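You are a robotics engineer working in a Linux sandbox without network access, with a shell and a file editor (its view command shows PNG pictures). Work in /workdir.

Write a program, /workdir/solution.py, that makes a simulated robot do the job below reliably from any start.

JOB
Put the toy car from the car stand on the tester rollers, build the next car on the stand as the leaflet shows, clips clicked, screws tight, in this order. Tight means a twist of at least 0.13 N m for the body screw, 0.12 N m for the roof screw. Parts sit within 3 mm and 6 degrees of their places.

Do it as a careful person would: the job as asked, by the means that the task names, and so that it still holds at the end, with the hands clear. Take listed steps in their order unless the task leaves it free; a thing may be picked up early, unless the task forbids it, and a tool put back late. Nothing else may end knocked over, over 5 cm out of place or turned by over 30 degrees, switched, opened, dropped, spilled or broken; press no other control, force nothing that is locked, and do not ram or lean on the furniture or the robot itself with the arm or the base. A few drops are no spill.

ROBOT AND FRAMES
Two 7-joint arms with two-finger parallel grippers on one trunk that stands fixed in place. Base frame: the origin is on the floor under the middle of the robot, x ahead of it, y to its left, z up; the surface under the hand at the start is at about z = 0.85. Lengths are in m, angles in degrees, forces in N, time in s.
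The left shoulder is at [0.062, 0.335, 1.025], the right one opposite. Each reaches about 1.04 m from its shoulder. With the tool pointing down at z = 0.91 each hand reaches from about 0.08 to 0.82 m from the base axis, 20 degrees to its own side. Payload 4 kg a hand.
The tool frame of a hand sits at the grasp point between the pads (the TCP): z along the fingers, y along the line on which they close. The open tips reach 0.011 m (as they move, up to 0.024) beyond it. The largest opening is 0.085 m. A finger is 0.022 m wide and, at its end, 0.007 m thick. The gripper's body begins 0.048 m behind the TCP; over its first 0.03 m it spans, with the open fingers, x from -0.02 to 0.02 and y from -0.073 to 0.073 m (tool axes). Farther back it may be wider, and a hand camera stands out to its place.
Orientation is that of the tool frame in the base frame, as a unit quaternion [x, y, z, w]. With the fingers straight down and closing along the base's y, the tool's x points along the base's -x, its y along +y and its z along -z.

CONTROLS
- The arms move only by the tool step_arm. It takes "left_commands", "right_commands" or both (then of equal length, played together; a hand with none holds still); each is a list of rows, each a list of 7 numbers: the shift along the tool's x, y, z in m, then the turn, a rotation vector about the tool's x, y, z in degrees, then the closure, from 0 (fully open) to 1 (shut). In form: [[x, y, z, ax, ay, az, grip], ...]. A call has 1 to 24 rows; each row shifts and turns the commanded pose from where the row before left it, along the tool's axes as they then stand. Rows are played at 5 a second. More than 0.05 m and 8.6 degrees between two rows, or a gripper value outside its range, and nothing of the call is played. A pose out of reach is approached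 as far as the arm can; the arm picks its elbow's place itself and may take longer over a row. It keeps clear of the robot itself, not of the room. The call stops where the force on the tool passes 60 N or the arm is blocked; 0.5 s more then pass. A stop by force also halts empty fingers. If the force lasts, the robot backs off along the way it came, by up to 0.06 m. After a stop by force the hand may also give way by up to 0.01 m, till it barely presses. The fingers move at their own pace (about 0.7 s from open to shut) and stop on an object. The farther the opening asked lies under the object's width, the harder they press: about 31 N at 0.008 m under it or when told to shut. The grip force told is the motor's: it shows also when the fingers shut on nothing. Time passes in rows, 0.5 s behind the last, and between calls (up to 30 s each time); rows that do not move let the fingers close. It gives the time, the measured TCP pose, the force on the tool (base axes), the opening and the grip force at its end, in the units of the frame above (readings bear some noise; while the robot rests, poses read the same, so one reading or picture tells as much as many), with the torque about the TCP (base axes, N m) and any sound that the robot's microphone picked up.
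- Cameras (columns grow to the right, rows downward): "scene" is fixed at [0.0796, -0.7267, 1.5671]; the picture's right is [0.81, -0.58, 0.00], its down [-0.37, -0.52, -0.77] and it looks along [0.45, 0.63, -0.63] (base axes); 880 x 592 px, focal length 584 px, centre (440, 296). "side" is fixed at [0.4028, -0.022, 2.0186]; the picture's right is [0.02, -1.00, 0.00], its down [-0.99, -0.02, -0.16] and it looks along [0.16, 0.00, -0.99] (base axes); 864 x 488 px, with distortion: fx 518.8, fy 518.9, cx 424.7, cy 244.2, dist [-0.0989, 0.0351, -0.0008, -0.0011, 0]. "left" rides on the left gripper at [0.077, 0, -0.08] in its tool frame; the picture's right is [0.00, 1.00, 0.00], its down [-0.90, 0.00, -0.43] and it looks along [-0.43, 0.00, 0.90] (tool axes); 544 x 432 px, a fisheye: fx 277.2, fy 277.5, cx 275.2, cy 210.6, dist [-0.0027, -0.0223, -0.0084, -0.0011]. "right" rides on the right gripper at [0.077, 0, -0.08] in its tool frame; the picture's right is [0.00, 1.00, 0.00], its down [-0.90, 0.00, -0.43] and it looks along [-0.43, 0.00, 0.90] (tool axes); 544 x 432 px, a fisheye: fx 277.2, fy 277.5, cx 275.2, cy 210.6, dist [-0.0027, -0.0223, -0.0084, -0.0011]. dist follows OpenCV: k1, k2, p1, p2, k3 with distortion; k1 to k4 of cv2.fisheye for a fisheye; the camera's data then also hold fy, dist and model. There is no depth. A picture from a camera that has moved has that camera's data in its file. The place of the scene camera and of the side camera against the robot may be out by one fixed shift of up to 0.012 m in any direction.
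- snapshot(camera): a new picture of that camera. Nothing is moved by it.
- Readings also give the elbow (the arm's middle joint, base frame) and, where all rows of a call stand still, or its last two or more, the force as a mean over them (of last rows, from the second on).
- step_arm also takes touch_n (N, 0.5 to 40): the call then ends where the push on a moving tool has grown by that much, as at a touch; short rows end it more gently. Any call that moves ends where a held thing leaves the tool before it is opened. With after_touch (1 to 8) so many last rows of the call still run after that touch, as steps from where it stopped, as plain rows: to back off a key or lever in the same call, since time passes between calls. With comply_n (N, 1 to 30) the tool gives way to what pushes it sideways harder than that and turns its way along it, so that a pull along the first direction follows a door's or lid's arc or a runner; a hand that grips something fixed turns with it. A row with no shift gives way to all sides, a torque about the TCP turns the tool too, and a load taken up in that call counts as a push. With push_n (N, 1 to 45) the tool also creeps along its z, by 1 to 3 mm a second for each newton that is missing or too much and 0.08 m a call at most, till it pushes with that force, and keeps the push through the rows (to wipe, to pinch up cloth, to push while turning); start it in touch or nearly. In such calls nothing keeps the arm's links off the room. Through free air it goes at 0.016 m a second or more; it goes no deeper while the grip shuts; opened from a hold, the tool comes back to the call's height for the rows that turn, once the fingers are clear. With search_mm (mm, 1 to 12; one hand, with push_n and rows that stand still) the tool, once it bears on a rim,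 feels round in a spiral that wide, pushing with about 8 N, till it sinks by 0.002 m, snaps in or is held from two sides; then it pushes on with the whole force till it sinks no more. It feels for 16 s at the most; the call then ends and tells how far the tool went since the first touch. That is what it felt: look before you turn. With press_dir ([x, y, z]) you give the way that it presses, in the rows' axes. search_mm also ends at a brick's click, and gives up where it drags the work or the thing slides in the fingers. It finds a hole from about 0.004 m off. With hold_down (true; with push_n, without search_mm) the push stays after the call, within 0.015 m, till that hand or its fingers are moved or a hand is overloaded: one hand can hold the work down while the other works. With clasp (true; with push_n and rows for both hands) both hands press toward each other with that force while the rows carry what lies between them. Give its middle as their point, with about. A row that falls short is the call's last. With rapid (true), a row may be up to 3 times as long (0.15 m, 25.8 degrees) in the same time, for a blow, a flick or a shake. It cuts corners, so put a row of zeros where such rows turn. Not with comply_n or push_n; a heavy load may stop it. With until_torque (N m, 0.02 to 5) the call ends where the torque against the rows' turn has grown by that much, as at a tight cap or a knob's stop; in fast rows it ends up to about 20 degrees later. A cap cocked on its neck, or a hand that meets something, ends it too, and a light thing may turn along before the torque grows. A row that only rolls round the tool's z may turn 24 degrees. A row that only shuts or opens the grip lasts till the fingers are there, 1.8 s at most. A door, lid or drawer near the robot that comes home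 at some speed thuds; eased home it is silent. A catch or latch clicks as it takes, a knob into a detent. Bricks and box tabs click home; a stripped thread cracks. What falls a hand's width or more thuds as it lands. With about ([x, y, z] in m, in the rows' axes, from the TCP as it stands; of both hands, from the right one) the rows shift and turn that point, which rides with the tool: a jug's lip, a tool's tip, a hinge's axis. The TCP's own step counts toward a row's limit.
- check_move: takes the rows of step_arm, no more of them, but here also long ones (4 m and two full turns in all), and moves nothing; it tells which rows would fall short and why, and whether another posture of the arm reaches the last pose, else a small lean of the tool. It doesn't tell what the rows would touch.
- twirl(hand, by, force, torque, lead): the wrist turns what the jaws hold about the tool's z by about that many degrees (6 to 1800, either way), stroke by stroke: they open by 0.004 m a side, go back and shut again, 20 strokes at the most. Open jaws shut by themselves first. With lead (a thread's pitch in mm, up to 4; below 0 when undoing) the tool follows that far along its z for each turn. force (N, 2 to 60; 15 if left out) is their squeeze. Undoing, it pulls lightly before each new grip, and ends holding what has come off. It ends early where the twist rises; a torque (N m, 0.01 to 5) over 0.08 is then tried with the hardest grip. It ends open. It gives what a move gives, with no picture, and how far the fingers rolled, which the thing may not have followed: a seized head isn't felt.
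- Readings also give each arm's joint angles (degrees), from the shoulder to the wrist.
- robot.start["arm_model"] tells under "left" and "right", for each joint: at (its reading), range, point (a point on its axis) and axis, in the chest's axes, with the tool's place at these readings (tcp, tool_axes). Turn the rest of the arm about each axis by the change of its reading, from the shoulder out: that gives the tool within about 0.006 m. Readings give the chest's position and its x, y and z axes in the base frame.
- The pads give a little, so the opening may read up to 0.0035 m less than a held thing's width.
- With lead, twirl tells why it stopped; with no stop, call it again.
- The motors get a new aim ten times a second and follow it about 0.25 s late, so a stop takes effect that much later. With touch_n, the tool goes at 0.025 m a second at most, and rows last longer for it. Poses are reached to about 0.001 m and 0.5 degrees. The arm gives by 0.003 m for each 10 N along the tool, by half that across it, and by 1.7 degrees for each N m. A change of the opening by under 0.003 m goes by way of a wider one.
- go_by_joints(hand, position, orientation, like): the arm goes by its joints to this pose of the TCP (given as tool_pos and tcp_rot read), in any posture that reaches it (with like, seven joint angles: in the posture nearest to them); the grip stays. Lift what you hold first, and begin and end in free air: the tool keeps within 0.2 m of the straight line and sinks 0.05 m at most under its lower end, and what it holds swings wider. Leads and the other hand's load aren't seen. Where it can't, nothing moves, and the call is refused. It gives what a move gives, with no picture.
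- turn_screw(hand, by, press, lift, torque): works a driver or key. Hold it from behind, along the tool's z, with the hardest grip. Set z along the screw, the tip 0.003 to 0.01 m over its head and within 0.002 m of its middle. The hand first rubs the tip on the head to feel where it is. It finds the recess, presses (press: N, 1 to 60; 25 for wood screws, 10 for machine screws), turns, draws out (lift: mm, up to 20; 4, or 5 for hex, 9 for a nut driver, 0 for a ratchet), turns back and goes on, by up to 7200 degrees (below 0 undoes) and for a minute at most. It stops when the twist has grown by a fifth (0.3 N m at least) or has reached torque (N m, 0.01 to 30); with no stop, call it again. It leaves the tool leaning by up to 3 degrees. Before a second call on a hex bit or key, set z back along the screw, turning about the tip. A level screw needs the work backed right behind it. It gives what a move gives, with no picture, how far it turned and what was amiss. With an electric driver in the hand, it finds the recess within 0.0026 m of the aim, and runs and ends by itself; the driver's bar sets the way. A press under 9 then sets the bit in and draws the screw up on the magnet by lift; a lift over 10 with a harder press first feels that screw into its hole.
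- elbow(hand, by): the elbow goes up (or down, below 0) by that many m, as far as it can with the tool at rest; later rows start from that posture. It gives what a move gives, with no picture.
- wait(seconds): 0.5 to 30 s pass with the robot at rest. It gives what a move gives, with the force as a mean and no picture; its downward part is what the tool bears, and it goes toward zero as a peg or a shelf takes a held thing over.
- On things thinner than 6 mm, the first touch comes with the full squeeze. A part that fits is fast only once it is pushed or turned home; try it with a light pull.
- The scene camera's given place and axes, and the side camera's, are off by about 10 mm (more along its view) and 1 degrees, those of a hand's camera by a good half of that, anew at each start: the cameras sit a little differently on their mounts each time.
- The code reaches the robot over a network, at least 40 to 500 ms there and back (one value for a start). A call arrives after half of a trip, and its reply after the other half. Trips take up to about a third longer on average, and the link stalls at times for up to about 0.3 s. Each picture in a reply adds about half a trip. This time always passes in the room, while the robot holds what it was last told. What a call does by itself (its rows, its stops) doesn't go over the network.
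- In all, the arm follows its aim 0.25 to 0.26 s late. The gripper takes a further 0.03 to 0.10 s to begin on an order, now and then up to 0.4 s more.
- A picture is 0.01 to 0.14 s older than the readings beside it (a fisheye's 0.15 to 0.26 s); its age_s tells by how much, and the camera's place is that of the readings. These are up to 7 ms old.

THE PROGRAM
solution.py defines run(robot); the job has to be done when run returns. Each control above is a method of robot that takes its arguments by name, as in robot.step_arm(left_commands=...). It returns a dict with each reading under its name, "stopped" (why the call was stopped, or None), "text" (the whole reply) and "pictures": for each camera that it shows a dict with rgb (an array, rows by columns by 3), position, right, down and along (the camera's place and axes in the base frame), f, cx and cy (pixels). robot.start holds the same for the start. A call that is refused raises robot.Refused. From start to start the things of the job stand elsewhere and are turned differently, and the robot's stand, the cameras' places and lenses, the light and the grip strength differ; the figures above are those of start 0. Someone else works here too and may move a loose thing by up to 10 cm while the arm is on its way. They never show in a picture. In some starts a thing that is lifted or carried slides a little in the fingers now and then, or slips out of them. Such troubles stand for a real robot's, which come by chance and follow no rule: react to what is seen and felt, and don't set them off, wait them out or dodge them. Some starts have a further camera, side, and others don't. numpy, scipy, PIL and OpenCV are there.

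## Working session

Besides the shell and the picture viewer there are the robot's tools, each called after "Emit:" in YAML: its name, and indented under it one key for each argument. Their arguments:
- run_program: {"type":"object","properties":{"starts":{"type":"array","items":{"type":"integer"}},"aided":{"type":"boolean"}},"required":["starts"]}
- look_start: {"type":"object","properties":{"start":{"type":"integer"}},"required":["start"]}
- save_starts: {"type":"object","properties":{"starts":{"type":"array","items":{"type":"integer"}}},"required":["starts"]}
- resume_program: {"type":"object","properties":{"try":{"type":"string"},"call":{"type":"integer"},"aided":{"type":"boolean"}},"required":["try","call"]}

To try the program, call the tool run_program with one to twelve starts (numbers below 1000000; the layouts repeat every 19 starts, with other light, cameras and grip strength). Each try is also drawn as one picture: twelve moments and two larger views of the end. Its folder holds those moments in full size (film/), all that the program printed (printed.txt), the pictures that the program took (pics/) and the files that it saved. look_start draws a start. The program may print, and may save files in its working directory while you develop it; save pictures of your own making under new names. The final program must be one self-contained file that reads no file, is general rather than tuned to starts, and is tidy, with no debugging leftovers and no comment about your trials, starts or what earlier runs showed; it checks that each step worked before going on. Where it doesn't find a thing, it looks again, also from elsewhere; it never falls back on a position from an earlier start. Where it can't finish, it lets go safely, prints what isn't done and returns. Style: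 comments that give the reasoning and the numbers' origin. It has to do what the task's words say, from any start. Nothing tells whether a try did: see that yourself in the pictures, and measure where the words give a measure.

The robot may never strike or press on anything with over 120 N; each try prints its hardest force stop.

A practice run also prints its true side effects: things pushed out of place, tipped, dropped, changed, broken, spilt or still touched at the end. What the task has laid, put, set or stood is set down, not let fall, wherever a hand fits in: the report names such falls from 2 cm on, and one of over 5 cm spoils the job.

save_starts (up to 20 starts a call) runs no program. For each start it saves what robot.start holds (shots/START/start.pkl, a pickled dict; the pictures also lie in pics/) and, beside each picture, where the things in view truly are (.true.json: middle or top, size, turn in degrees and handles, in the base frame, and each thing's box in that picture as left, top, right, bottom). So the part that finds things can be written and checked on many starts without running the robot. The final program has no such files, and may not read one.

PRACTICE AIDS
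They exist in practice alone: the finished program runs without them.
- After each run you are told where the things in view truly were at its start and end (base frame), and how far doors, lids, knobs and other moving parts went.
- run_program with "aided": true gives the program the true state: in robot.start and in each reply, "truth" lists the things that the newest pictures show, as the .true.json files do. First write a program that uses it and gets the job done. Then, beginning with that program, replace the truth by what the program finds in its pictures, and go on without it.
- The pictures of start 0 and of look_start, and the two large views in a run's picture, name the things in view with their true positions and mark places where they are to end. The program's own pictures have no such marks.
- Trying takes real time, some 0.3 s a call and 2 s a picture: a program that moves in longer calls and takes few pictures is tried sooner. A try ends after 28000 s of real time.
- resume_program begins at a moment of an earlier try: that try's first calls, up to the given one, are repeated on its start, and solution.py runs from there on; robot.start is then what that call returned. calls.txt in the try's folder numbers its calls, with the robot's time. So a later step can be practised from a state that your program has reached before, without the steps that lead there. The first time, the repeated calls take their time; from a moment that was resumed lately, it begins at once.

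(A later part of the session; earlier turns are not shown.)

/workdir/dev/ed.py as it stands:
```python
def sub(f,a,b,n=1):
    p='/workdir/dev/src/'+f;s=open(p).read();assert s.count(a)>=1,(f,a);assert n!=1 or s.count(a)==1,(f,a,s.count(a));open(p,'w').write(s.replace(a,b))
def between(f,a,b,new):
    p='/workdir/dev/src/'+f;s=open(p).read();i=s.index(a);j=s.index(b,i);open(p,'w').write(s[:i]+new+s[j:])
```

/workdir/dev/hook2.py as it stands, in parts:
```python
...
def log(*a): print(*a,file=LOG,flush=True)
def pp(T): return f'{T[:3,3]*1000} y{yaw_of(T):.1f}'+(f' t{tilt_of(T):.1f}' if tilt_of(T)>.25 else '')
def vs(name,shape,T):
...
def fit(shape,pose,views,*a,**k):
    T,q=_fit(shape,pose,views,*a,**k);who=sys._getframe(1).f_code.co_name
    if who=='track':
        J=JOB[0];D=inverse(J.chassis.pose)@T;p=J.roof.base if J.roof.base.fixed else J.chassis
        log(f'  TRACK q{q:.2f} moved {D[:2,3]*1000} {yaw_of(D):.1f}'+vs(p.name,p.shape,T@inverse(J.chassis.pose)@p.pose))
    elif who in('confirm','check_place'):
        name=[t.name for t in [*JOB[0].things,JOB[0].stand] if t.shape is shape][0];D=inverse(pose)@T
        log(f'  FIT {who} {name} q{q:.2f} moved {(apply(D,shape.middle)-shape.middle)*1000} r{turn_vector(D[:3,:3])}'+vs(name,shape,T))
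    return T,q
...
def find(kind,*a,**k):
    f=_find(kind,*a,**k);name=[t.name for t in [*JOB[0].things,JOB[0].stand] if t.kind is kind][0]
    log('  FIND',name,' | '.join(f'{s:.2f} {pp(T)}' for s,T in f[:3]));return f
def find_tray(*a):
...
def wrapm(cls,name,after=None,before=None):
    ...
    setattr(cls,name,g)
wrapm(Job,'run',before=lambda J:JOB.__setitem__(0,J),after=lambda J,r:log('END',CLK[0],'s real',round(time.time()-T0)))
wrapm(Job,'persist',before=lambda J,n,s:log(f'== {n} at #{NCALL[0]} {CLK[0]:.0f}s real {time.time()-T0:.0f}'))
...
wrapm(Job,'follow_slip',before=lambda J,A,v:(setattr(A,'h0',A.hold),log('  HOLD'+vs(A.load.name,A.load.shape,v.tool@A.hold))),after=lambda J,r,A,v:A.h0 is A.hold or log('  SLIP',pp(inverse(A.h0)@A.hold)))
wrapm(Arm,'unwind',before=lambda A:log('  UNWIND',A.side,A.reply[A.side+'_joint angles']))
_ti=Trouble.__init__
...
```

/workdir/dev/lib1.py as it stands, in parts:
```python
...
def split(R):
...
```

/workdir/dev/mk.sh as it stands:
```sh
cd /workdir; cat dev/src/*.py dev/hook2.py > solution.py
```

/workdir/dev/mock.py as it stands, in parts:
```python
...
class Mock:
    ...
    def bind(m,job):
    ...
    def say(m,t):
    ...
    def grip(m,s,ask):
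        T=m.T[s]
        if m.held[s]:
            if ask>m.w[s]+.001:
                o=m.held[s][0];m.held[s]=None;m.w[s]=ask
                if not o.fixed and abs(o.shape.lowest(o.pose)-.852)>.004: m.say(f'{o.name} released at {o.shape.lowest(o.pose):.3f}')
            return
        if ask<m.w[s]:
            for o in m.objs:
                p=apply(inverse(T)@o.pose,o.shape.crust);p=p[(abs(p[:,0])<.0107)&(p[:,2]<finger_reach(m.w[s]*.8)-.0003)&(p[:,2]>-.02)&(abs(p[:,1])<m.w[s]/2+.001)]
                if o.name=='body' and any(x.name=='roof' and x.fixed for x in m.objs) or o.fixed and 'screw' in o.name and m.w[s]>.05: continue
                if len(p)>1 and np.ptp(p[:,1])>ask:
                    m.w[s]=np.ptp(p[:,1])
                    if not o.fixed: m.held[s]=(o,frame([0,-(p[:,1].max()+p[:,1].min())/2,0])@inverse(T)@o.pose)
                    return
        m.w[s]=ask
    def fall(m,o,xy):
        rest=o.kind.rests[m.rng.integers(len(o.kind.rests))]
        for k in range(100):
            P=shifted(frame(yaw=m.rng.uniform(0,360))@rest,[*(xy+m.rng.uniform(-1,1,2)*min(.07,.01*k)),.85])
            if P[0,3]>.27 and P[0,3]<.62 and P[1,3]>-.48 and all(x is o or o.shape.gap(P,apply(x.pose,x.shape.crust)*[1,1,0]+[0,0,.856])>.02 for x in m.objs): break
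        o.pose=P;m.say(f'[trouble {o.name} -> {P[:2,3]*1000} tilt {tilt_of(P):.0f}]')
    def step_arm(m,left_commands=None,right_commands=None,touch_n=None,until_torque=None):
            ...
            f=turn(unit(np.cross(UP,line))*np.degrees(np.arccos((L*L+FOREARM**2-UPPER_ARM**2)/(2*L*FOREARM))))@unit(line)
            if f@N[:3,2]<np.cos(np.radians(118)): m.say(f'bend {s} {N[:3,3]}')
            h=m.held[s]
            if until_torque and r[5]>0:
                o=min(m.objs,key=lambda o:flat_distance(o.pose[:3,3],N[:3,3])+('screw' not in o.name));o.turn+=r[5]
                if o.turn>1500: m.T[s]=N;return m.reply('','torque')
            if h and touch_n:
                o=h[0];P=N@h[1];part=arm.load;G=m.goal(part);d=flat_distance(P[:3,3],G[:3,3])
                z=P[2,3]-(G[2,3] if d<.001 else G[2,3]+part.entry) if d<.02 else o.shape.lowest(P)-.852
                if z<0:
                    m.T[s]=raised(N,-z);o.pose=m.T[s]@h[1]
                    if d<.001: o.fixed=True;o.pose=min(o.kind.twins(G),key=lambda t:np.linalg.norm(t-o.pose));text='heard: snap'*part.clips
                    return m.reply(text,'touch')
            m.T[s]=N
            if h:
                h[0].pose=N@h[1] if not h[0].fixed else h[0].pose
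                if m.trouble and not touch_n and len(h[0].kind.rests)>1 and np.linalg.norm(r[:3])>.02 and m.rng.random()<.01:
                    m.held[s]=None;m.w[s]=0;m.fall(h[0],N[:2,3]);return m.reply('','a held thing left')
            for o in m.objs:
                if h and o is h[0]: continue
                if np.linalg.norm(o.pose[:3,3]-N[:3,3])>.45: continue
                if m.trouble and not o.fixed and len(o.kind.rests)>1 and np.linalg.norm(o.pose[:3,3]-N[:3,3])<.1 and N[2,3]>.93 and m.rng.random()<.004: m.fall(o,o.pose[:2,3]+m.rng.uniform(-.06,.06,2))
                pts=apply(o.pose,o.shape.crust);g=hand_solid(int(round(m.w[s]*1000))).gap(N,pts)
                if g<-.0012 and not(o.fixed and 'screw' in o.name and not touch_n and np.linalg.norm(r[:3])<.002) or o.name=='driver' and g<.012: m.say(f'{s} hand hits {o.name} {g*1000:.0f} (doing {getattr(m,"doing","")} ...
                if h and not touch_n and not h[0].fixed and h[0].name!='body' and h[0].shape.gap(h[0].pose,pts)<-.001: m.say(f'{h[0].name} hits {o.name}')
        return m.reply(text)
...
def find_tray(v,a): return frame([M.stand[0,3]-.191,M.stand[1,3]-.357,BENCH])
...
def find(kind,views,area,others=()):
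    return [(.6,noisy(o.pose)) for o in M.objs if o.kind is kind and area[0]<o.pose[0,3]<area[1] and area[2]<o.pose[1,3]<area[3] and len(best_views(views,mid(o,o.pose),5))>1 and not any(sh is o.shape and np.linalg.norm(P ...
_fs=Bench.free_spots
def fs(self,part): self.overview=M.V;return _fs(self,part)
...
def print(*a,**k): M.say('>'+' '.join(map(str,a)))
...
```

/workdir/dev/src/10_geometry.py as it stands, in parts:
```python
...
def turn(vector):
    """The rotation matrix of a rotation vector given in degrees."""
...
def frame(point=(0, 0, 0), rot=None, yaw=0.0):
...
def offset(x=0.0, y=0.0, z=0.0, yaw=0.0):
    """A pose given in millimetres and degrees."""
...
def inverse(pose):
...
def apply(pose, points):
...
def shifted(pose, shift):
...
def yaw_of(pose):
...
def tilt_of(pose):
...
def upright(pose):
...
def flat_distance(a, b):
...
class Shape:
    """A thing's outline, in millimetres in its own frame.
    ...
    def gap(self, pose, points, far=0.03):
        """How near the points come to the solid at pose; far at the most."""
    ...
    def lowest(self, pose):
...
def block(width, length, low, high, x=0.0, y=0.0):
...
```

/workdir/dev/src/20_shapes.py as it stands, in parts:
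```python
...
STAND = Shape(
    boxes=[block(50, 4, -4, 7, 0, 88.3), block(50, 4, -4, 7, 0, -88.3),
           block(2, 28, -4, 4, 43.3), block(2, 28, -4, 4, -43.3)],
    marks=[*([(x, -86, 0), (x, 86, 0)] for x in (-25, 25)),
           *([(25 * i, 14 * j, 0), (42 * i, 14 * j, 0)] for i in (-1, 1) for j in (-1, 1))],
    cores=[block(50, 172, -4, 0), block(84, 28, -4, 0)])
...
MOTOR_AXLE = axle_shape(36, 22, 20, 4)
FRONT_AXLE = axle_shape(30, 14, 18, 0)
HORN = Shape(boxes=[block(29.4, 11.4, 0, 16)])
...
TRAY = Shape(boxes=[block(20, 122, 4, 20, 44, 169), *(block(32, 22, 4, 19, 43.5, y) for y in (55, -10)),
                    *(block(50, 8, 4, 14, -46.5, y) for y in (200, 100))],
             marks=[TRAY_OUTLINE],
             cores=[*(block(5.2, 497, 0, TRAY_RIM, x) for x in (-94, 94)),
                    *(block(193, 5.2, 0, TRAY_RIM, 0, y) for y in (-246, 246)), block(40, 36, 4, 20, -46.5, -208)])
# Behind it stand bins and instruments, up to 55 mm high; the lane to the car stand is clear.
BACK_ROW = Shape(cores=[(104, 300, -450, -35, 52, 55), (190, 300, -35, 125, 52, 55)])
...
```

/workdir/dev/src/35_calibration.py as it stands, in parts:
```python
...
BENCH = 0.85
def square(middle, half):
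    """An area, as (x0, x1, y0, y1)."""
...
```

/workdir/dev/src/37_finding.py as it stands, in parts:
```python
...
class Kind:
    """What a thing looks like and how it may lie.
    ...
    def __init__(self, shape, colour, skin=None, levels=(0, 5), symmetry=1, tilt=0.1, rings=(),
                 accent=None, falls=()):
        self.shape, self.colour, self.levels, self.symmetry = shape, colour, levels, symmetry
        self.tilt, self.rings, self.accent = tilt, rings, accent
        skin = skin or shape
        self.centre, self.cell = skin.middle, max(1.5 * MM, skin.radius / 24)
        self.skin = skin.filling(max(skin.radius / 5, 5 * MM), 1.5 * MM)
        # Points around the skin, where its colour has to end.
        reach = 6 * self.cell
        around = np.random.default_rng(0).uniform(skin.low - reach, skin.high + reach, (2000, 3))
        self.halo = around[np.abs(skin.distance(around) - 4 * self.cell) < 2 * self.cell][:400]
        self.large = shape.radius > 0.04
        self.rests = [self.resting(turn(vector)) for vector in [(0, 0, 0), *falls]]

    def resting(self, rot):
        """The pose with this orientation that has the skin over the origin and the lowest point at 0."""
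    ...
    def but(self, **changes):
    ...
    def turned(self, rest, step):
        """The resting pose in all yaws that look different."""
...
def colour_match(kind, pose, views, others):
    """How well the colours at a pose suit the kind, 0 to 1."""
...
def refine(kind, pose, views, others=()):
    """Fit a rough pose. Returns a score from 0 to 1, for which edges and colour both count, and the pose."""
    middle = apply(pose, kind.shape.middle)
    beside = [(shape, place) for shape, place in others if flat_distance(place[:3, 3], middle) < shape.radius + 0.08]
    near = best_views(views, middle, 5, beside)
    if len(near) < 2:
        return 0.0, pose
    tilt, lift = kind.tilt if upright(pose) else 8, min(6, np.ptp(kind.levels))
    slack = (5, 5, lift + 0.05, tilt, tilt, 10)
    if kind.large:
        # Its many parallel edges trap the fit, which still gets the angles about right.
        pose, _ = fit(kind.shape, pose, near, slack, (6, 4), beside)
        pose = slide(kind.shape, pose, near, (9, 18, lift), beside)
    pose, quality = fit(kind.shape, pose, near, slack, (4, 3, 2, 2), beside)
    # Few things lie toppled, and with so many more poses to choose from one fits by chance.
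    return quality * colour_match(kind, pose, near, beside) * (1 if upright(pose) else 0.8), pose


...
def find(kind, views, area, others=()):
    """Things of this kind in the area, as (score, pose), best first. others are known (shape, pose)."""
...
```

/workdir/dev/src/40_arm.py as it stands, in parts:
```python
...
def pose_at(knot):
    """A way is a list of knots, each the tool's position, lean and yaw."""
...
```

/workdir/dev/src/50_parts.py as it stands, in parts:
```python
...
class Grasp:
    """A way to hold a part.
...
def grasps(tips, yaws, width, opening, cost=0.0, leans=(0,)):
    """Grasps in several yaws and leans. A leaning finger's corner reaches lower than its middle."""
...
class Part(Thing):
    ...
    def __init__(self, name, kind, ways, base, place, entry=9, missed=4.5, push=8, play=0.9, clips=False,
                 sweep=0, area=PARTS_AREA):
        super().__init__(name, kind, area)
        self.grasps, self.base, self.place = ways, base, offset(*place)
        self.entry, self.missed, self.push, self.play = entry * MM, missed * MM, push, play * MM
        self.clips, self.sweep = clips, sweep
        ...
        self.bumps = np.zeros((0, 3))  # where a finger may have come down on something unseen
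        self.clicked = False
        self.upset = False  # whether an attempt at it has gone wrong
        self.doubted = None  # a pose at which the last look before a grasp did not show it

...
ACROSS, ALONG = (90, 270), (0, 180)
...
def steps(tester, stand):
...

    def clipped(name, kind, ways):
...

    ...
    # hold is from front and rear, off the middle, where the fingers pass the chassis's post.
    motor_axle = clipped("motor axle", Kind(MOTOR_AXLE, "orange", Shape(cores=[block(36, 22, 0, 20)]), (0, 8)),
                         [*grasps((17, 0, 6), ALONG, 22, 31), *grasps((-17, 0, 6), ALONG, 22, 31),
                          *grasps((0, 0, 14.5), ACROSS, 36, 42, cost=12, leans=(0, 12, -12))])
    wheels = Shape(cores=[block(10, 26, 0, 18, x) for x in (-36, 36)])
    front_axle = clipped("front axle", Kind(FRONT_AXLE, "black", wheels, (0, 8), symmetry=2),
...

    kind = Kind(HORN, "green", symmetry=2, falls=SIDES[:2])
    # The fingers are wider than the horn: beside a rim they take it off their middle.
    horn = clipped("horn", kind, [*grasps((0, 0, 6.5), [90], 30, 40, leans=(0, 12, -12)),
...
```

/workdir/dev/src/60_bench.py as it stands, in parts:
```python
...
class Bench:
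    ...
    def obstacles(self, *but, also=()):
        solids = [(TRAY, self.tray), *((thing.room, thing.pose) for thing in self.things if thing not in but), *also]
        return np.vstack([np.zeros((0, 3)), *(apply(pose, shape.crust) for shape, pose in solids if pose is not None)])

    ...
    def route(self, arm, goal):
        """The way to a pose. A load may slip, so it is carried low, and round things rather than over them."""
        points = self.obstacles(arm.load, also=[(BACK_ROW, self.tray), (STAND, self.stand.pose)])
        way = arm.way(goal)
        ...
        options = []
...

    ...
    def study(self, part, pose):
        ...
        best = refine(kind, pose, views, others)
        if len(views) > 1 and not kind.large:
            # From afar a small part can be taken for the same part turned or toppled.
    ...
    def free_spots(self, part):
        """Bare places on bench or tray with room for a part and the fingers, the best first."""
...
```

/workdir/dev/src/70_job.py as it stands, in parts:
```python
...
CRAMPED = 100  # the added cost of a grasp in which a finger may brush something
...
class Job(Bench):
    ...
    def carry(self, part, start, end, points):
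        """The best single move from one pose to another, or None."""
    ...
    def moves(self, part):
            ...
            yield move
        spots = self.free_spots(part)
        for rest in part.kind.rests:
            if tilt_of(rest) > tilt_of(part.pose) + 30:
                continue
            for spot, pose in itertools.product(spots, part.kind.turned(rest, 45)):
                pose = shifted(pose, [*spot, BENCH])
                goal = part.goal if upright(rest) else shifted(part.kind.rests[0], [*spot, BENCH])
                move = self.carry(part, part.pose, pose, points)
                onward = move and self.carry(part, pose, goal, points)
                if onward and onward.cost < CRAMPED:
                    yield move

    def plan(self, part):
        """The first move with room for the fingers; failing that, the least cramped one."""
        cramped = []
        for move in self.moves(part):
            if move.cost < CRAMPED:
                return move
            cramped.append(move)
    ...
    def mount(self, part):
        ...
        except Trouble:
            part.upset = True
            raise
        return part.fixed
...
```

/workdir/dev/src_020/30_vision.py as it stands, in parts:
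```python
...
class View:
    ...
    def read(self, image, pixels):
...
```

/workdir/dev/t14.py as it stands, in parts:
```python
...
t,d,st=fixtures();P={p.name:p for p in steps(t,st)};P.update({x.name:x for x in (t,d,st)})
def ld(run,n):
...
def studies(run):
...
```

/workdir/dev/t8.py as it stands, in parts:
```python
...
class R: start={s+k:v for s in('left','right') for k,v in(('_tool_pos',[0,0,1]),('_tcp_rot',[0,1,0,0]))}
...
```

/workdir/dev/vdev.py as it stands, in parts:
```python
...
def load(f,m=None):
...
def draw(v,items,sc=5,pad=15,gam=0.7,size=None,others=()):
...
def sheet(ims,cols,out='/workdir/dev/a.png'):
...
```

View /workdir/dev/a.png

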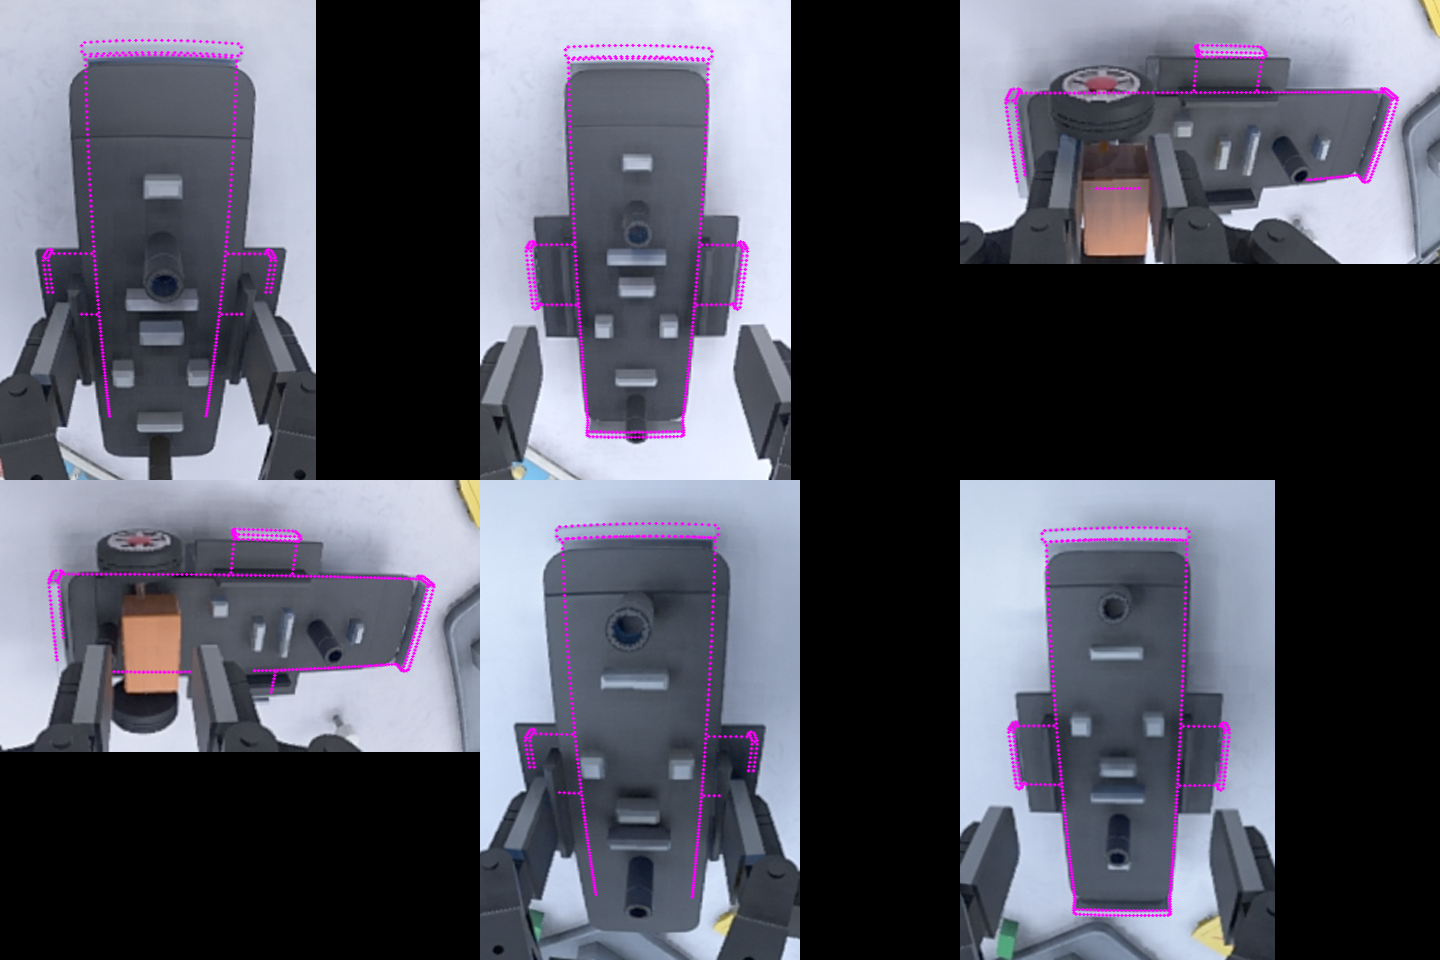

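```bash
cd /workdir; python3 - <<'E'
exec(open('dev/ed.py').read())
sub('60_bench.py','''        solids = [(TRAY, self.tray), *((thing.room, thing.pose) for thing in self.things if thing not in but), *also]
''','''        things = [thing for thing in (self.stand, *self.things) if thing not in but]
        solids = [(TRAY, self.tray), *((thing.room, thing.pose) for thing in things), *also]
''')
sub('60_bench.py','also=[(BACK_ROW, self.tray), (STAND, self.stand.pose)])','also=[(BACK_ROW, self.tray)])')
sub('60_bench.py','if len(views) > 1 and not kind.large:','if len(views) > 1 and (not kind.large or (part.upset and len(kind.rests) > 1)):')
sub('50_parts.py','''    motor_axle = clipped("motor axle", Kind(MOTOR_AXLE, "orange", Shape(cores=[block(36, 22, 0, 20)]), (0, 8)),
                         [*grasps((17, 0, 6), ALONG, 22, 31), *grasps((-17, 0, 6), ALONG, 22, 31),
                          *grasps((0, 0, 14.5), ACROSS, 36, 42, cost=12, leans=(0, 12, -12))])
''','''    # Off its rest the block swings forward until its corner bears. It is righted by its top rear corner.
    kind = Kind(MOTOR_AXLE, "orange", Shape(cores=[block(36, 22, 0, 20)]), (0, 8), falls=[(97, 0, 0)])
    motor_axle = clipped("motor axle", kind,
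                         [*grasps((17, 0, 6), ALONG, 22, 31), *grasps((-17, 0, 6), ALONG, 22, 31),
                          *grasps((0, 0, 14.5), ACROSS, 36, 42, cost=12, leans=(0, 12, -12)),
                          Grasp((0, 11, 12.1), 270, -41, 36, 41, 14),
                          *(Grasp((0, -10, -2), yaw, 0, 20, 30, 14, frame(rot=turn([90, 0, 0]))) for yaw in ALONG)])
''')
sub('50_parts.py','''
    kind = Kind(HORN, "green"''','''    motor_axle.rests = front_axle.rests = AXLE_RESTS

    kind = Kind(HORN, "green"''')
sub('50_parts.py','''        self.clicked = False
''','''        self.rests = None  # poses on the tray, if it stands upright only there
        self.clicked = False
''')
sub('20_shapes.py','''# Behind it stand bins''','''AXLE_RESTS = [offset(44, y, z, yaw) for y, z in ((215, 20), (170, 20), (125, 20), (55, 19), (-10, 19)) for yaw in (0, 180)]
# Behind it stand bins''')
between('70_job.py','        spots = self.free_spots(part)','    def plan(','''        spots = self.free_spots(part)
        for rest in part.kind.rests:
            if tilt_of(rest) > tilt_of(part.pose) + 30:
                continue
            for pose in self.places(part, rest, spots):
                move = self.carry(part, part.pose, pose, points)
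                goals = [part.goal] if upright(rest) else self.places(part, part.kind.rests[0], [pose[:2, 3]])
                onward = (self.carry(part, pose, goal, points) for goal in goals)
                if move and any(later and later.cost < CRAMPED for later in onward):
                    yield move

    def places(self, part, rest, spots):
        """Poses in which the part can be set down, lying as in rest."""
        if part.rests and upright(rest):
            return [self.tray @ pose for pose in part.rests if self.tray is not None]
        return [shifted(pose, [*spot, BENCH]) for spot in spots for pose in part.kind.turned(rest, 45)]

''')
E
cat > dev/t18.py <<'E'
exec(open('/workdir/dev/t14.py').read().split("if __name__")[0])
import time
run='020_start57';ims=[]
for name,s,T,tl,sn,tr in studies(run):
    if name!='motor axle' or s<.2: continue
    V=[ld(run,n) for n in sn];k=P[name].kind;o=[(P[n].shape,p) for n,(p,f) in V[0].d['state'].items() if p is not None and n not in(name,'stand')]
    t0=time.time();f=find(k,V,square(apply(T,k.centre),.03),o)
    print(s,tr,[(round(s,2),pp(p)) for s,p in f[:1]],f'{time.time()-t0:.1f}s')
    if f and not upright(f[0][1]) and len(ims)<4: ims+=[draw(v,[(k.shape,f[0][1])],size=450) for v in V]
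sheet(ims,2)
E
python3 dev/t18.py
```

```text
0.54  <true-est [ 0.2 -4.   6. ] y-0 t0> [(np.float64(0.54), '[ 488.85 -175.    868.99] yaw 0.06 tilt 0.03')] 1.0s
0.4  <true-est [ 0.2 -4.7  8. ] y-1 t6> [(np.float64(0.43), '[ 500.29 -177.51  870.46] yaw 0.57 tilt 0.11')] 0.9s
0.42  <true-est [-1.1 -4.5  6. ] y-1 t6> [(np.float64(0.42), '[ 499.81 -177.41  870.49] yaw 1.79 tilt 0.08')] 1.3s
0.43  <true-est [-0.3 -4.5  6.1] y-1 t6> [(np.float64(0.42), '[ 498.5  -177.52  871.  ] yaw 1.60 tilt 0.06')] 1.2s
0.33  <true-est [ 0.7 -4.4 -5.2] y1 t97> [(np.float64(0.42), '[601.48 -12.5  863.31] yaw -50.07 tilt 98.35')] 1.8s
0.34  <true-est [ 0.8 -4.7 -5.5] y0 t97> [(np.float64(0.43), '[601.49 -12.44 863.67] yaw -50.01 tilt 98.68')] 1.4s
0.31  <true-est [ 0.1 -6.5 -5.7] y1 t97> [(np.float64(0.42), '[610.46  -6.37 863.32] yaw -51.64 tilt 98.56')] 1.0s
0.33  <true-est [ 0.5 -5.5 -5.2] y1 t97> [(np.float64(0.43), '[610.29  -6.46 863.45] yaw -51.04 tilt 98.18')] 1.0s
0.31  <true-est [ 0.6 -5.2 -5.7] y1 t97> [(np.float64(0.42), '[610.44  -6.41 863.49] yaw -51.78 tilt 98.62')] 1.0s
0.31  <true-est [ 0.4 -5.4 -5.4] y-0 t97> [(np.float64(0.41), '[610.32  -6.59 863.45] yaw -50.79 tilt 98.12')] 1.0s
0.32  <true-est [ 0.5 -5.3 -5.4] y1 t97> [(np.float64(0.41), '[610.56  -6.52 863.22] yaw -51.08 tilt 98.44')] 1.1s
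0.3  <true-est [ 0.2 -5.7 -5.9] y-0 t97> [(np.float64(0.43), '[610.66  -6.56 863.37] yaw -50.86 tilt 98.05')] 1.1s
0.33  <true-est [ 0.5 -5.6 -5.7] y0 t97> [(np.float64(0.42), '[610.41  -6.28 863.6 ] yaw -50.75 tilt 98.20')] 1.0s
0.31  <true-est [ 0.5 -5.4 -5.4] y1 t97> [(np.float64(0.43), '[610.32  -6.54 863.33] yaw -51.76 tilt 98.39')] 1.7s
0.33  <true-est [ 0.4 -5.8 -5.7] y-0 t97> [(np.float64(0.43), '[610.51  -6.28 863.65] yaw -51.27 tilt 98.24')] 1.3s
```

View /workdir/dev/a.png

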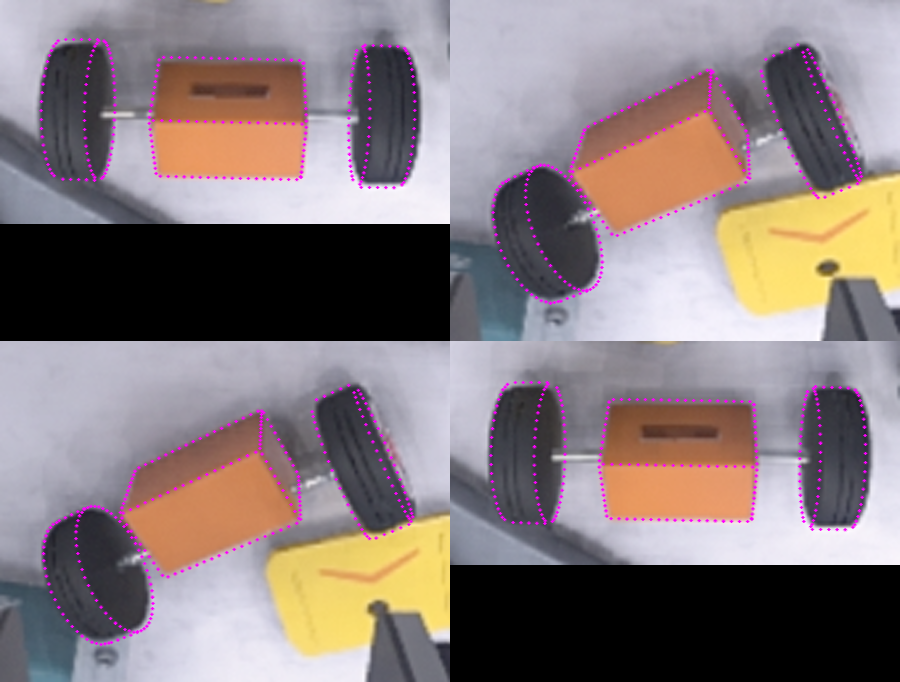

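```bash
cd /workdir; python3 - <<'E'
exec(open('dev/ed.py').read())
sub('50_parts.py','falls=[(97, 0, 0)])','falls=[(98, 0, 0)])')
between('50_parts.py','    wheels = Shape(cores','    kind = Kind(HORN','''    motor_axle.rests = AXLE_RESTS
    # The front axle's block swings right round, and is righted in two quarter turns.
    wheels = Shape(cores=[block(10, 26, 0, 18, x) for x in (-36, 36)])
    kind = Kind(FRONT_AXLE, "black", wheels, (0, 9), symmetry=2, falls=[(90, 0, 0), (180, 0, 0)])
    front_axle = clipped("front axle", kind,
                         [*grasps((0, 0, 7), [90], 30, 33, leans=(0, 12, -12)),
                          *grasps((0, 0, 12.3), [90], 30, 36, cost=8, leans=(0, 12, -12)),
                          Grasp((0, 1.7, 6.5), 270, -35, 30, 33, 14), Grasp((0, 2.2, 2.5), 270, -125, 30, 33, 14)])
    front_axle.rests = [pose @ lying for lying in (np.eye(4), frame((0, 0.009, 0.007), turn([90, 0, 0])))
                        for pose in AXLE_RESTS]

''')
sub('50_parts.py','''        self.rests = None  # poses on the tray, if it stands upright only there
''','''        self.rests = []  # poses on the tray, for ways in which it lies still only on a rest
''')
sub('70_job.py','''        if part.rests and upright(rest):
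            return [self.tray @ pose for pose in part.rests if self.tray is not None]
''','''        rests = [pose for pose in part.rests if abs(tilt_of(pose) - tilt_of(rest)) < 5]
        if rests:
            return [self.tray @ pose for pose in rests if self.tray is not None]
''')
sub('37_finding.py','''        self.large = shape.radius > 0.04
''','''        self.large = shape.radius > 0.04
        # Few things lie toppled, and with so many more poses to choose from one fits by chance.
        self.toppled_odds = 0.8
''')
sub('37_finding.py','''    # Few things lie toppled, and with so many more poses to choose from one fits by chance.
    return quality * colour_match(kind, pose, near, beside) * (1 if upright(pose) else 0.8), pose''','''    return quality * colour_match(kind, pose, near, beside) * (1 if upright(pose) else kind.toppled_odds), pose''')
sub('70_job.py','''            part.upset = True
''','''            part.upset, part.kind = True, part.kind.but(toppled_odds=0.92)
''')
s=open('dev/hook2.py').read()
s=s.replace("if t.kind is kind][0]\n    log('  FIND',name,","if t.shape is kind.shape and t.kind.colour==kind.colour][0]\n    log('  FIND',name,kind.levels,")
s=s.replace("'s real',round(time.time()-T0))","'s real',round(time.time()-T0),'rss',__import__('resource').getrusage(0).ru_maxrss//1024)")
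s=s.replace("  if who=='track':\n","  if who=='track' or who=='<listcomp>' and sys._getframe(2).f_code.co_name=='track': pass\n    if 0:\n")
s=s.replace("wrapm(Arm,'unwind'","""def _tr(J,r,*a,**k):
    if J.chassis.fixed:
        D=inverse(J.c0)@J.chassis.pose;p=J.roof.base if J.roof.base.fixed else J.chassis
        log(f'  TRACK n{len(a[0])} moved {D[:2,3]*1000} {yaw_of(D):.1f}'+vs(p.name,p.shape,p.pose))
wrapm(Job,'track',before=lambda J,*a,**k:setattr(J,'c0',J.chassis.pose),after=_tr)
wrapm(Bench,'route',after=lambda J,w,A,g:A.load and log(f'  ROUTE {A.load.name} lift {(w[1,2]-w[0,2])*1000:.0f} low',np.round([(A.load.room.lowest(pose_at(k)@A.hold)-BENCH)*1000 for k in w[1::4]]).astype(int).tolist()))
wrapm(Arm,'unwind'""")
open('dev/hook2.py','w').write(s)
s=open('dev/mock.py').read()
s=s.replace("o.kind is kind and area","o.shape is kind.shape and o.kind.colour==kind.colour and area")
s=s.replace("rest=o.kind.rests[m.rng.integers(len(o.kind.rests))]","rest=o.kind.rests[-1 if 'axle' in o.name else m.rng.integers(len(o.kind.rests))]")
s=s.replace("else o.shape.lowest(P)-.852\n","else o.shape.lowest(P)-.852\n                for R in part.rests:\n                    R=m.job.tray@R\n                    if flat_distance(P[:3,3],R[:3,3])<.003 and abs(tilt_of(R)-tilt_of(P))<5: z=P[2,3]-R[2,3]\n")
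s=s.replace("if not o.fixed and abs(o.shape.lowest(o.pose)-.852)>.004","if not o.fixed and 'axle' not in o.name and abs(o.shape.lowest(o.pose)-.852)>.004")
s=s.replace("and not o.fixed and len(o.kind.rests)>1 and np","and not o.fixed and 'axle' not in o.name and len(o.kind.rests)>1 and np")
s=s.replace("and np.linalg.norm(r[:3])>.02 and m.rng.random()<.01","and np.linalg.norm(r[:3])>.015 and m.rng.random()<(.06 if 'axle' in h[0].name and not hasattr(h[0],'fell') else .01)")
s=s.replace("o.pose=P;m.say(f'[trouble","o.fell=1;o.pose=P;m.say(f'[trouble")
open('dev/mock.py','w').write(s)
E
(timeout 560 python3 dev/mock.py 19:1 21:2 23:4 25:3 27:5 > /tmp/a.txt 2>&1 & timeout 560 python3 dev/mock.py 20:6 22:7 24:8 28:9 30:10 > /tmp/b.txt 2>&1; wait); cat /tmp/a.txt /tmp/b.txt | cut -c1-1500
```

```text
== 19:1 clock 1801 calls 544 cpu 75: [trouble motor axle -> [ 573.79 -196.87] tilt 98] | >motor axle: it slipped out of the fingers | motor axle:r g12 c16 relay->[496. 181.] t98 3s | motor axle:l g10 c21 relay->[490.  50.] t0 2s | [trouble front axle -> [535.45  80.06] tilt 180] | >front axle: it slipped out of the fingers | front axle:l g7 c25 relay->[490.  59.] t90 2s | front axle:r g6 c22 relay->[490.  50.] t0 2s | horn:l g4 c8 0s | [trouble horn -> [459.12 -39.76] tilt 90] | >horn: it slipped out of the fingers | horn:l g15 c13 relay->[486. 151.] t0 2s | ballast ring:r g0 c1 relay->[486. 151.] t0 3s | left seat:r g0 c2 relay->[486. 151.] t0 1s | [trouble left seat -> [468.12 131.55] tilt 90] | >left seat: it is no longer where it was seen | [trouble left seat -> [478.34 187.58] tilt 90] | left seat:r g17 c10 relay->[486. 134.] t90 6s | left seat:l g16 c16 relay->[486. 151.] t0 1s | [trouble front body screw -> [558.38 227.99] tilt 180] | >front body screw: it slipped out of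 the fingers | [trouble front body screw -> [514.07 201.49] tilt 0] | >all done
== 21:2 clock 552 calls 165 cpu 27: [trouble motor axle -> [545.83   1.41] tilt 98] | >motor axle: it slipped out of the fingers | motor axle:l g10 c17 relay->[440. 100.] t0 2s | [trouble front axle -> [473.75 -15.94] tilt 180] | >front axle: it slipped out of the fingers | >front axle: no hand can get at it | [trouble front body screw -> [513.11 -51.56] tilt 180] | [trouble front body screw -> [523.25 -29.54] tilt 180] | >not done: front axle, horn, ballast ring, left seat, right seat, dashboard, body, front body screw, rear body screw, roof, roof screw, centring the new car
== 23:4 clock 2744 calls 765 cpu 130: [trouble front axle -> [489.39  35.73] tilt 180] | >front axle: it slipped out of the fingers | [trouble horn -> [424.74 -43.35] tilt 0] | front axle:l g7 c23 relay->[440. 109.] t90 2s | front axle:l g6 c22 relay->[440. 100.] t0 1s | [trouble horn -> [412.22 -19.83] tilt 90] | horn:l g11 c120 relay->[346. -71.] t90 8s | horn:r g9 c15 relay->[ 346. -179.] t0 1s | left seat:r g3 c1 relay->[ 356. -179.] t0 1s | [trouble right seat -> [ 298.88 -189.59] tilt 90] | [trouble right seat -> [ 286.18 -268.57] tilt 90] | right seat:r g26 c119 relay->[398.  43.] t90 22s | right seat:l g28 c16 relay->[ 356. -179.] t0 2s | [trouble right seat -> [ 410.23 -140.84] tilt 0] | right seat:l g4 c8 0s | [trouble right seat -> [ 383.39 -139.88] tilt 90] | >right seat: it is no longer where it was seen | right seat:r g29 c22 relay->[ 356. -196.] t90 10s | right seat:r g28 c14 relay->[ 356. -179.] t0 2s | [trouble front body screw -> [524.19  34.6 ] tilt 180] | >front body screw: it slipped out of the fingers | front body screw:l g15 c12 relay->[ 346. -156.] t90 12s | front body screw:r g6 c14 relay->[ 346.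 -179.] t0 2s | [trouble rear body screw -> [491.64 226.87] tilt 0] | >rear body screw: it slipped out of the fingers | >rear body screw: it was not found | >not done: rear body screw, roof, roof screw, centring the new car
== 25:3 clock 591 calls 180 cpu 32: [trouble motor axle -> [603.03 163.36] tilt 98] | >motor axle: it slipped out of the fingers | motor axle:l g12 c123 relay->[516. 281.] t98 3s | motor axle:l g10 c16 relay->[540. 150.] t0 1s | [trouble front axle -> [536.99  88.95] tilt 180] | >front axle: it slipped out of the fingers | >front axle: no hand can get at it | >not done: front axle, horn, ballast ring, left seat, right seat, dashboard, body, front body screw, rear body screw, roof, roof screw, centring the new car
== 27:5 clock 1710 calls 518 cpu 92: [trouble front axle -> [548.7   11.21] tilt 180] | >front axle: it slipped out of the fingers | front axle:l g7 c22 relay->[540. 159.] t90 4s | [trouble rear body screw -> [455.6  183.07] tilt 180] | front axle:l g6 c22 relay->[540. 150.] t0 2s | [trouble horn -> [612.05 204.84] tilt 90] | >horn: it slipped out of the fingers | [trouble horn -> [553.4  203.62] tilt 0] | horn:l g6 c22 0s | [trouble left seat -> [515.63  20.32] tilt 90] | >left seat: it is no longer where it was seen | [trouble left seat -> [506.69  16.65] tilt 90] | left seat:r g9 c118 relay->[498.  93.] t90 26s | left seat:l g10 c14 relay->[546. 291.] t0 1s | [trouble dashboard -> [502.19  26.71] tilt 90] | >dashboard: it slipped out of the fingers | left hand hits dashboard -2 (doing dashboard) | dashboard:r g16 c11 relay->[526. 281.] t0 1s | rear body screw:l g9 c16 relay->[546. 314.] t90 14s | rear body screw:l g6 c10 relay->[546. 291.] t0 1s | [trouble rear body screw -> [569.71 300.79] tilt 90] | rear body screw:r g6 c10 relay->[546.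 291.] t0 1s | [trouble rear body screw -> [560.36 321.25] tilt 90] | rear body screw:r g6 c10 relay->[546. 291.] t0 2s | >all done
== 20:6 clock 849 calls 257 cpu 71: [trouble front axle -> [521.71 240.21] tilt 180] | >front axle: it slipped out of the fingers | front axle:r g7 c127 relay->[490.  51.] t90 4s | front axle:l g6 c24 relay->[490. 150.] t0 2s | [trouble left seat -> [274.17 -71.13] tilt 90] | >left seat: it is no longer where it was seen | left seat:r g26 c9 relay->[ 423. -189.] t90 7s | left seat:l g28 c16 relay->[ 406. -189.] t0 2s | [trouble left seat -> [562.28  82.68] tilt 90] | >left seat: it slipped out of the fingers | [trouble roof screw -> [511.84  75.7 ] tilt 90] | left seat:l g11 c10 relay->[ 423. -189.] t90 7s | [trouble left seat -> [493.7  -23.26] tilt 90] | >left seat: it slipped out of the fingers | >left seat: no hand can get at it | >not done: left seat, right seat, dashboard, body, front body screw, rear body screw, roof, roof screw, centring the new car
== 22:7 clock 399 calls 118 cpu 20: chassis:l g5 c10 0s | [trouble motor axle -> [558.44  55.64] tilt 98] | >motor axle: it slipped out of the fingers | >motor axle: no hand can get at it | >not done: motor axle, front axle, horn, ballast ring, left seat, right seat, dashboard, body, front body screw, rear body screw, roof, roof screw, centring the new car
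== 24:8 clock 394 calls 116 cpu 22: [trouble motor axle -> [554.37  89.73] tilt 98] | >motor axle: it slipped out of the fingers | >motor axle: no hand can get at it | >not done: motor axle, front axle, horn, ballast ring, left seat, right seat, dashboard, body, front body screw, rear body screw, roof, roof screw, centring the new car
== 28:9 clock 1138 calls 346 cpu 38: motor axle:l g5 c16 0s | [trouble motor axle -> [565.09 -22.25] tilt 98] | >motor axle: it slipped out of the fingers | motor axle:r g12 c15 relay->[446. 131.] t98 4s | motor axle:l g10 c18 relay->[490.   0.] t0 2s | motor axle hits roof screw | [trouble horn -> [ 424.15 -219.16] tilt 0] | left seat:r g3 c1 relay->[446. 121.] t0 1s | dashboard:r g4 c4 0s | >all done
== 30:10 clock 402 calls 117 cpu 24: [trouble motor axle -> [475.04 -65.94] tilt 98] | >motor axle: it slipped out of the fingers | >motor axle: no hand can get at it | >not done: motor axle, front axle, horn, ballast ring, left seat, right seat, dashboard, body, front body screw, rear body screw, roof, roof screw, centring the new car
```

```bash
cd /workdir; cat > dev/cover.py <<'E'
"""Planner coverage: random toppled poses. usage: cover.py layoutStart n partIndex..."""
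src=open('/workdir/dev/mock.py').read().split('_plan=Job.plan')[0];exec(src)
s,n=int(sys.argv[1]),int(sys.argv[2])
M=Mock(s,0);J=Job(M);M.bind(J)
for t,o in zip(J.things,M.objs): t.pose=o.pose
J.stand.pose=M.stand;J.tray=find_tray(0,0);J.overview=M.V
J.footing=cv2.convexHull(np.float32([p.pose[:2,3] for p in J.parts]));home={p:p.pose for p in J.parts}
rng=np.random.default_rng(1)
for i in map(int,sys.argv[3:]):
    part=J.parts[i]
    for k,p in enumerate(J.parts): p.pose=p.goal if k<i else home[p]
    spots=fs(J,part);J.free_spots=lambda p:spots;pts=J.obstacles(part);res=[];t0=time.time()
    while len(res)<n:
        rest=part.kind.rests[-1 if 'axle' in part.name else rng.integers(1,len(part.kind.rests))]
        a=home[part][:2,3];xy=a+rng.uniform(0,.9)*(J.stand.pose[:2,3]-a)+rng.normal(0,.025,2)
        q=apply(inverse(J.tray),[*xy,BENCH]);z=BENCH+(.004 if abs(q[0])<.093 and abs(q[1])<.245 else 0)
        P=shifted(frame(yaw=rng.uniform(0,360))@rest,[*xy,z])
        if part.shape.gap(P,pts)<.0005 or q[0]<-.135 or flat_distance(xy,J.stand.pose[:3,3])<.03 or BACK_ROW.gap(J.tray,np.array([[*xy,BENCH+.053]]))<.02: continue
        part.pose=P;chain=''
        try:
            for step in range(5):
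                m=J.plan(part);chain+=('C' if m.cost>=CRAMPED else '')+m.arm.side[0]
                if m.final: break
                part.pose=m.end
            else: chain+='?'
        except Trouble: chain+='!'
        res.append(chain)
        if chain[-1] in'!?' or 'C' in chain: print('   ',chain,'tray xy',(q[:2]*1000).round(),'z',(P[:3,2]).round(1),'x',P[:3,0].round(1),f'gap {part.shape.gap(P,pts)*1000:.0f}')
    print(part.name,f'{(time.time()-t0)/n:.0f}s',' '.join(res),flush=True)
E
(timeout 570 python3 dev/cover.py 22 16 2 3 4 5 > /tmp/a.txt 2>&1 & timeout 570 python3 dev/cover.py 20 16 6 8 10 > /tmp/b.txt 2>&1; wait); cat /tmp/a.txt /tmp/b.txt | cut -c1-200
```

```text
    ! tray xy [124. 303.] z [ 1.   0.2 -0.1] x [-0.2  1.   0. ] gap 9
    ! tray xy [198. 263.] z [ 0.2 -1.  -0.1] x [1.  0.2 0. ] gap 2
    Cll tray xy [122. 129.] z [-0.9 -0.4 -0.1] x [ 0.4 -0.9  0. ] gap 1
    ! tray xy [166. 243.] z [ 0.7  0.7 -0.1] x [-0.7  0.7  0. ] gap 6
    ! tray xy [153. 241.] z [-0.6  0.8 -0.1] x [-0.8 -0.6  0. ] gap 14
    Cll tray xy [144. 150.] z [-0.   1.  -0.1] x [-1. -0.  0.] gap 7
    ! tray xy [159. 214.] z [-0.7  0.7 -0.1] x [-0.7 -0.7  0. ] gap 26
    ! tray xy [168. 266.] z [-0.  -1.  -0.1] x [ 1. -0.  0.] gap 4
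    ! tray xy [169. 240.] z [-0.6  0.8 -0.1] x [-0.8 -0.6  0. ] gap 21
    ! tray xy [105. 374.] z [ 0.6 -0.8 -0.1] x [0.8 0.7 0. ] gap 18
    ! tray xy [152. 263.] z [-0.1  1.  -0.1] x [-1.  -0.1  0. ] gap 11
    ! tray xy [148. 235.] z [ 0.4  0.9 -0.1] x [-0.9  0.4  0. ] gap 6
motor axle 0s ll ! ! Cll ! ! Cll ! ! ! ll ! ! ll ! ll
    ! tray xy [182. 251.] z [-0.  0. -1.] x [-0.3 -1.   0. ] gap 5
    ! tray xy [167. 162.] z [ 0. -0. -1.] x [1. 0. 0.] gap 29
    Clll tray xy [137. 277.] z [ 0.  0. -1.] x [-0.6  0.8  0. ] gap 1
    ! tray xy [-3. 92.] z [ 0.  0. -1.] x [-0.3  1.   0. ] gap 3
    ! tray xy [147. 248.] z [-0.  0. -1.] x [-0.7 -0.7  0. ] gap 1
    ! tray xy [148. 287.] z [ 0. -0. -1.] x [1.  0.1 0. ] gap 1
    Clll tray xy [116. 215.] z [-0. -0. -1.] x [ 1.  -0.2  0. ] gap 3
front axle 0s ! lll lll lll ! lll lll Clll lll ! ! ! lll Clll lll lll
    ! tray xy [122. 247.] z [0.7 0.7 0. ] x [-0.7  0.7  0. ] gap 10
    ! tray xy [141. 234.] z [-0.8  0.6  0. ] x [-0.6 -0.8  0. ] gap 29
    ! tray xy [-75. -32.] z [0.8 0.5 0. ] x [-0.5  0.8  0. ] gap 2
    ! tray xy [43. 14.] z [ 1. -0.  0.] x [ 0. -0. -1.] gap 7
    ! tray xy [196. 273.] z [ 0.9 -0.4  0. ] x [ 0. -0. -1.] gap 6
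    ! tray xy [164. 300.] z [-0.8  0.6  0. ] x [-0.6 -0.8  0. ] gap 22
    ! tray xy [162. 279.] z [-1.  -0.1  0. ] x [-0. -0. -1.] gap 4
    ! tray xy [174. 319.] z [-0.5 -0.9  0. ] x [ 0.9 -0.5  0. ] gap 20
    ! tray xy [-19.  27.] z [-0.2  1.   0. ] x [-1.  -0.2  0. ] gap 4
horn 3s ! ! ! rrl ! ! ! rl rll rl ll rl rl ! ! !
    ! tray xy [50. 87.] z [-1.  -0.1  0. ] x [ 0.1 -1.   0. ] gap 11
    ! tray xy [173. 293.] z [0.2 1.  0. ] x [-1.   0.2  0. ] gap 14
    ! tray xy [-16.   0.] z [-0.7  0.7  0. ] x [-0.7 -0.7  0. ] gap 5
    ! tray xy [-17.   8.] z [-1. -0.  0.] x [ 0. -1.  0.] gap 7
    ! tray xy [17. 10.] z [-0.1 -1.   0. ] x [ 1.  -0.1  0. ] gap 2
    ! tray xy [-13.  11.] z [-0.5 -0.9  0. ] x [ 0.9 -0.5  0. ] gap 14
    ! tray xy [-19.   7.] z [-0.3 -1.   0. ] x [ 1.  -0.3  0. ] gap 6
    ! tray xy [37. 84.] z [-1.   0.3  0. ] x [-0.3 -1.   0. ] gap 7
    Crll tray xy [ -77. -103.] z [-0.8  0.6  0. ] x [-0.6 -0.8  0. ] gap 3
ballast ring 2s rll ! lll rll ! lll ! ll rll ! ! ! ! ! Crll rl
    ! tray xy [103. 205.] z [-1.  -0.2  0. ] x [ 0.2 -1.   0. ] gap 3
    Crrl tray xy [147. 248.] z [1.  0.2 0. ] x [ 0.  0. -1.] gap 17
    ! tray xy [141. 261.] z [-1.   0.2  0. ] x [-0.  0. -1.] gap 15
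    ! tray xy [155. 332.] z [-0.8  0.6  0. ] x [ 0. -0.  1.] gap 15
    ! tray xy [107. 239.] z [0. 1. 0.] x [ 0.  0. -1.] gap 1
    Crrl tray xy [-15.  83.] z [-0.5 -0.9  0. ] x [-0.9  0.5  0. ] gap 3
    ! tray xy [ 74. 203.] z [0.5 0.9 0. ] x [-0.9  0.5  0. ] gap 4
    ! tray xy [ 21. 150.] z [-0.1 -1.   0. ] x [-0. -0. -1.] gap 1
left seat 8s rrl ! lll rll Crrl lll ! rll rl ! ! Crrl ll rll ! !
    ! tray xy [149. 314.] z [-1.  -0.1  0. ] x [ 0.1 -1.   0. ] gap 21
    ! tray xy [123. 288.] z [-0.5  0.9  0. ] x [0.9 0.5 0. ] gap 20
    ! tray xy [184. 241.] z [1.  0.2 0. ] x [-0.2  1.   0. ] gap 27
dashboard 1s rl ! ! ll rl lrl rl rl ! rl lrl rll ll lrl rl lrl
    ! tray xy [151. 282.] z [ 0.7 -0.7  0. ] x [0.7 0.7 0. ] gap 18
    ! tray xy [170. 315.] z [ 0.4 -0.9  0. ] x [0.9 0.4 0. ] gap 18
    ! tray xy [ 17. 150.] z [-0.5  0.9  0. ] x [-0.9 -0.5  0. ] gap 4
    ! tray xy [-113.   58.] z [-0.1 -1.   0. ] x [ 1.  -0.1  0. ] gap 8
    Crll tray xy [101. 258.] z [-0.9 -0.5  0. ] x [ 0.5 -0.9  0. ] gap 3
    ! tray xy [ 17. 140.] z [0. 1. 0.] x [-1.  0.  0.] gap 10
    ! tray xy [127. 321.] z [0.4 0.9 0. ] x [-0.9  0.4  0. ] gap 17
front body screw 9s rl ! lll lll rl lll ! lll rl ! ! Crll lll lll ! !
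```

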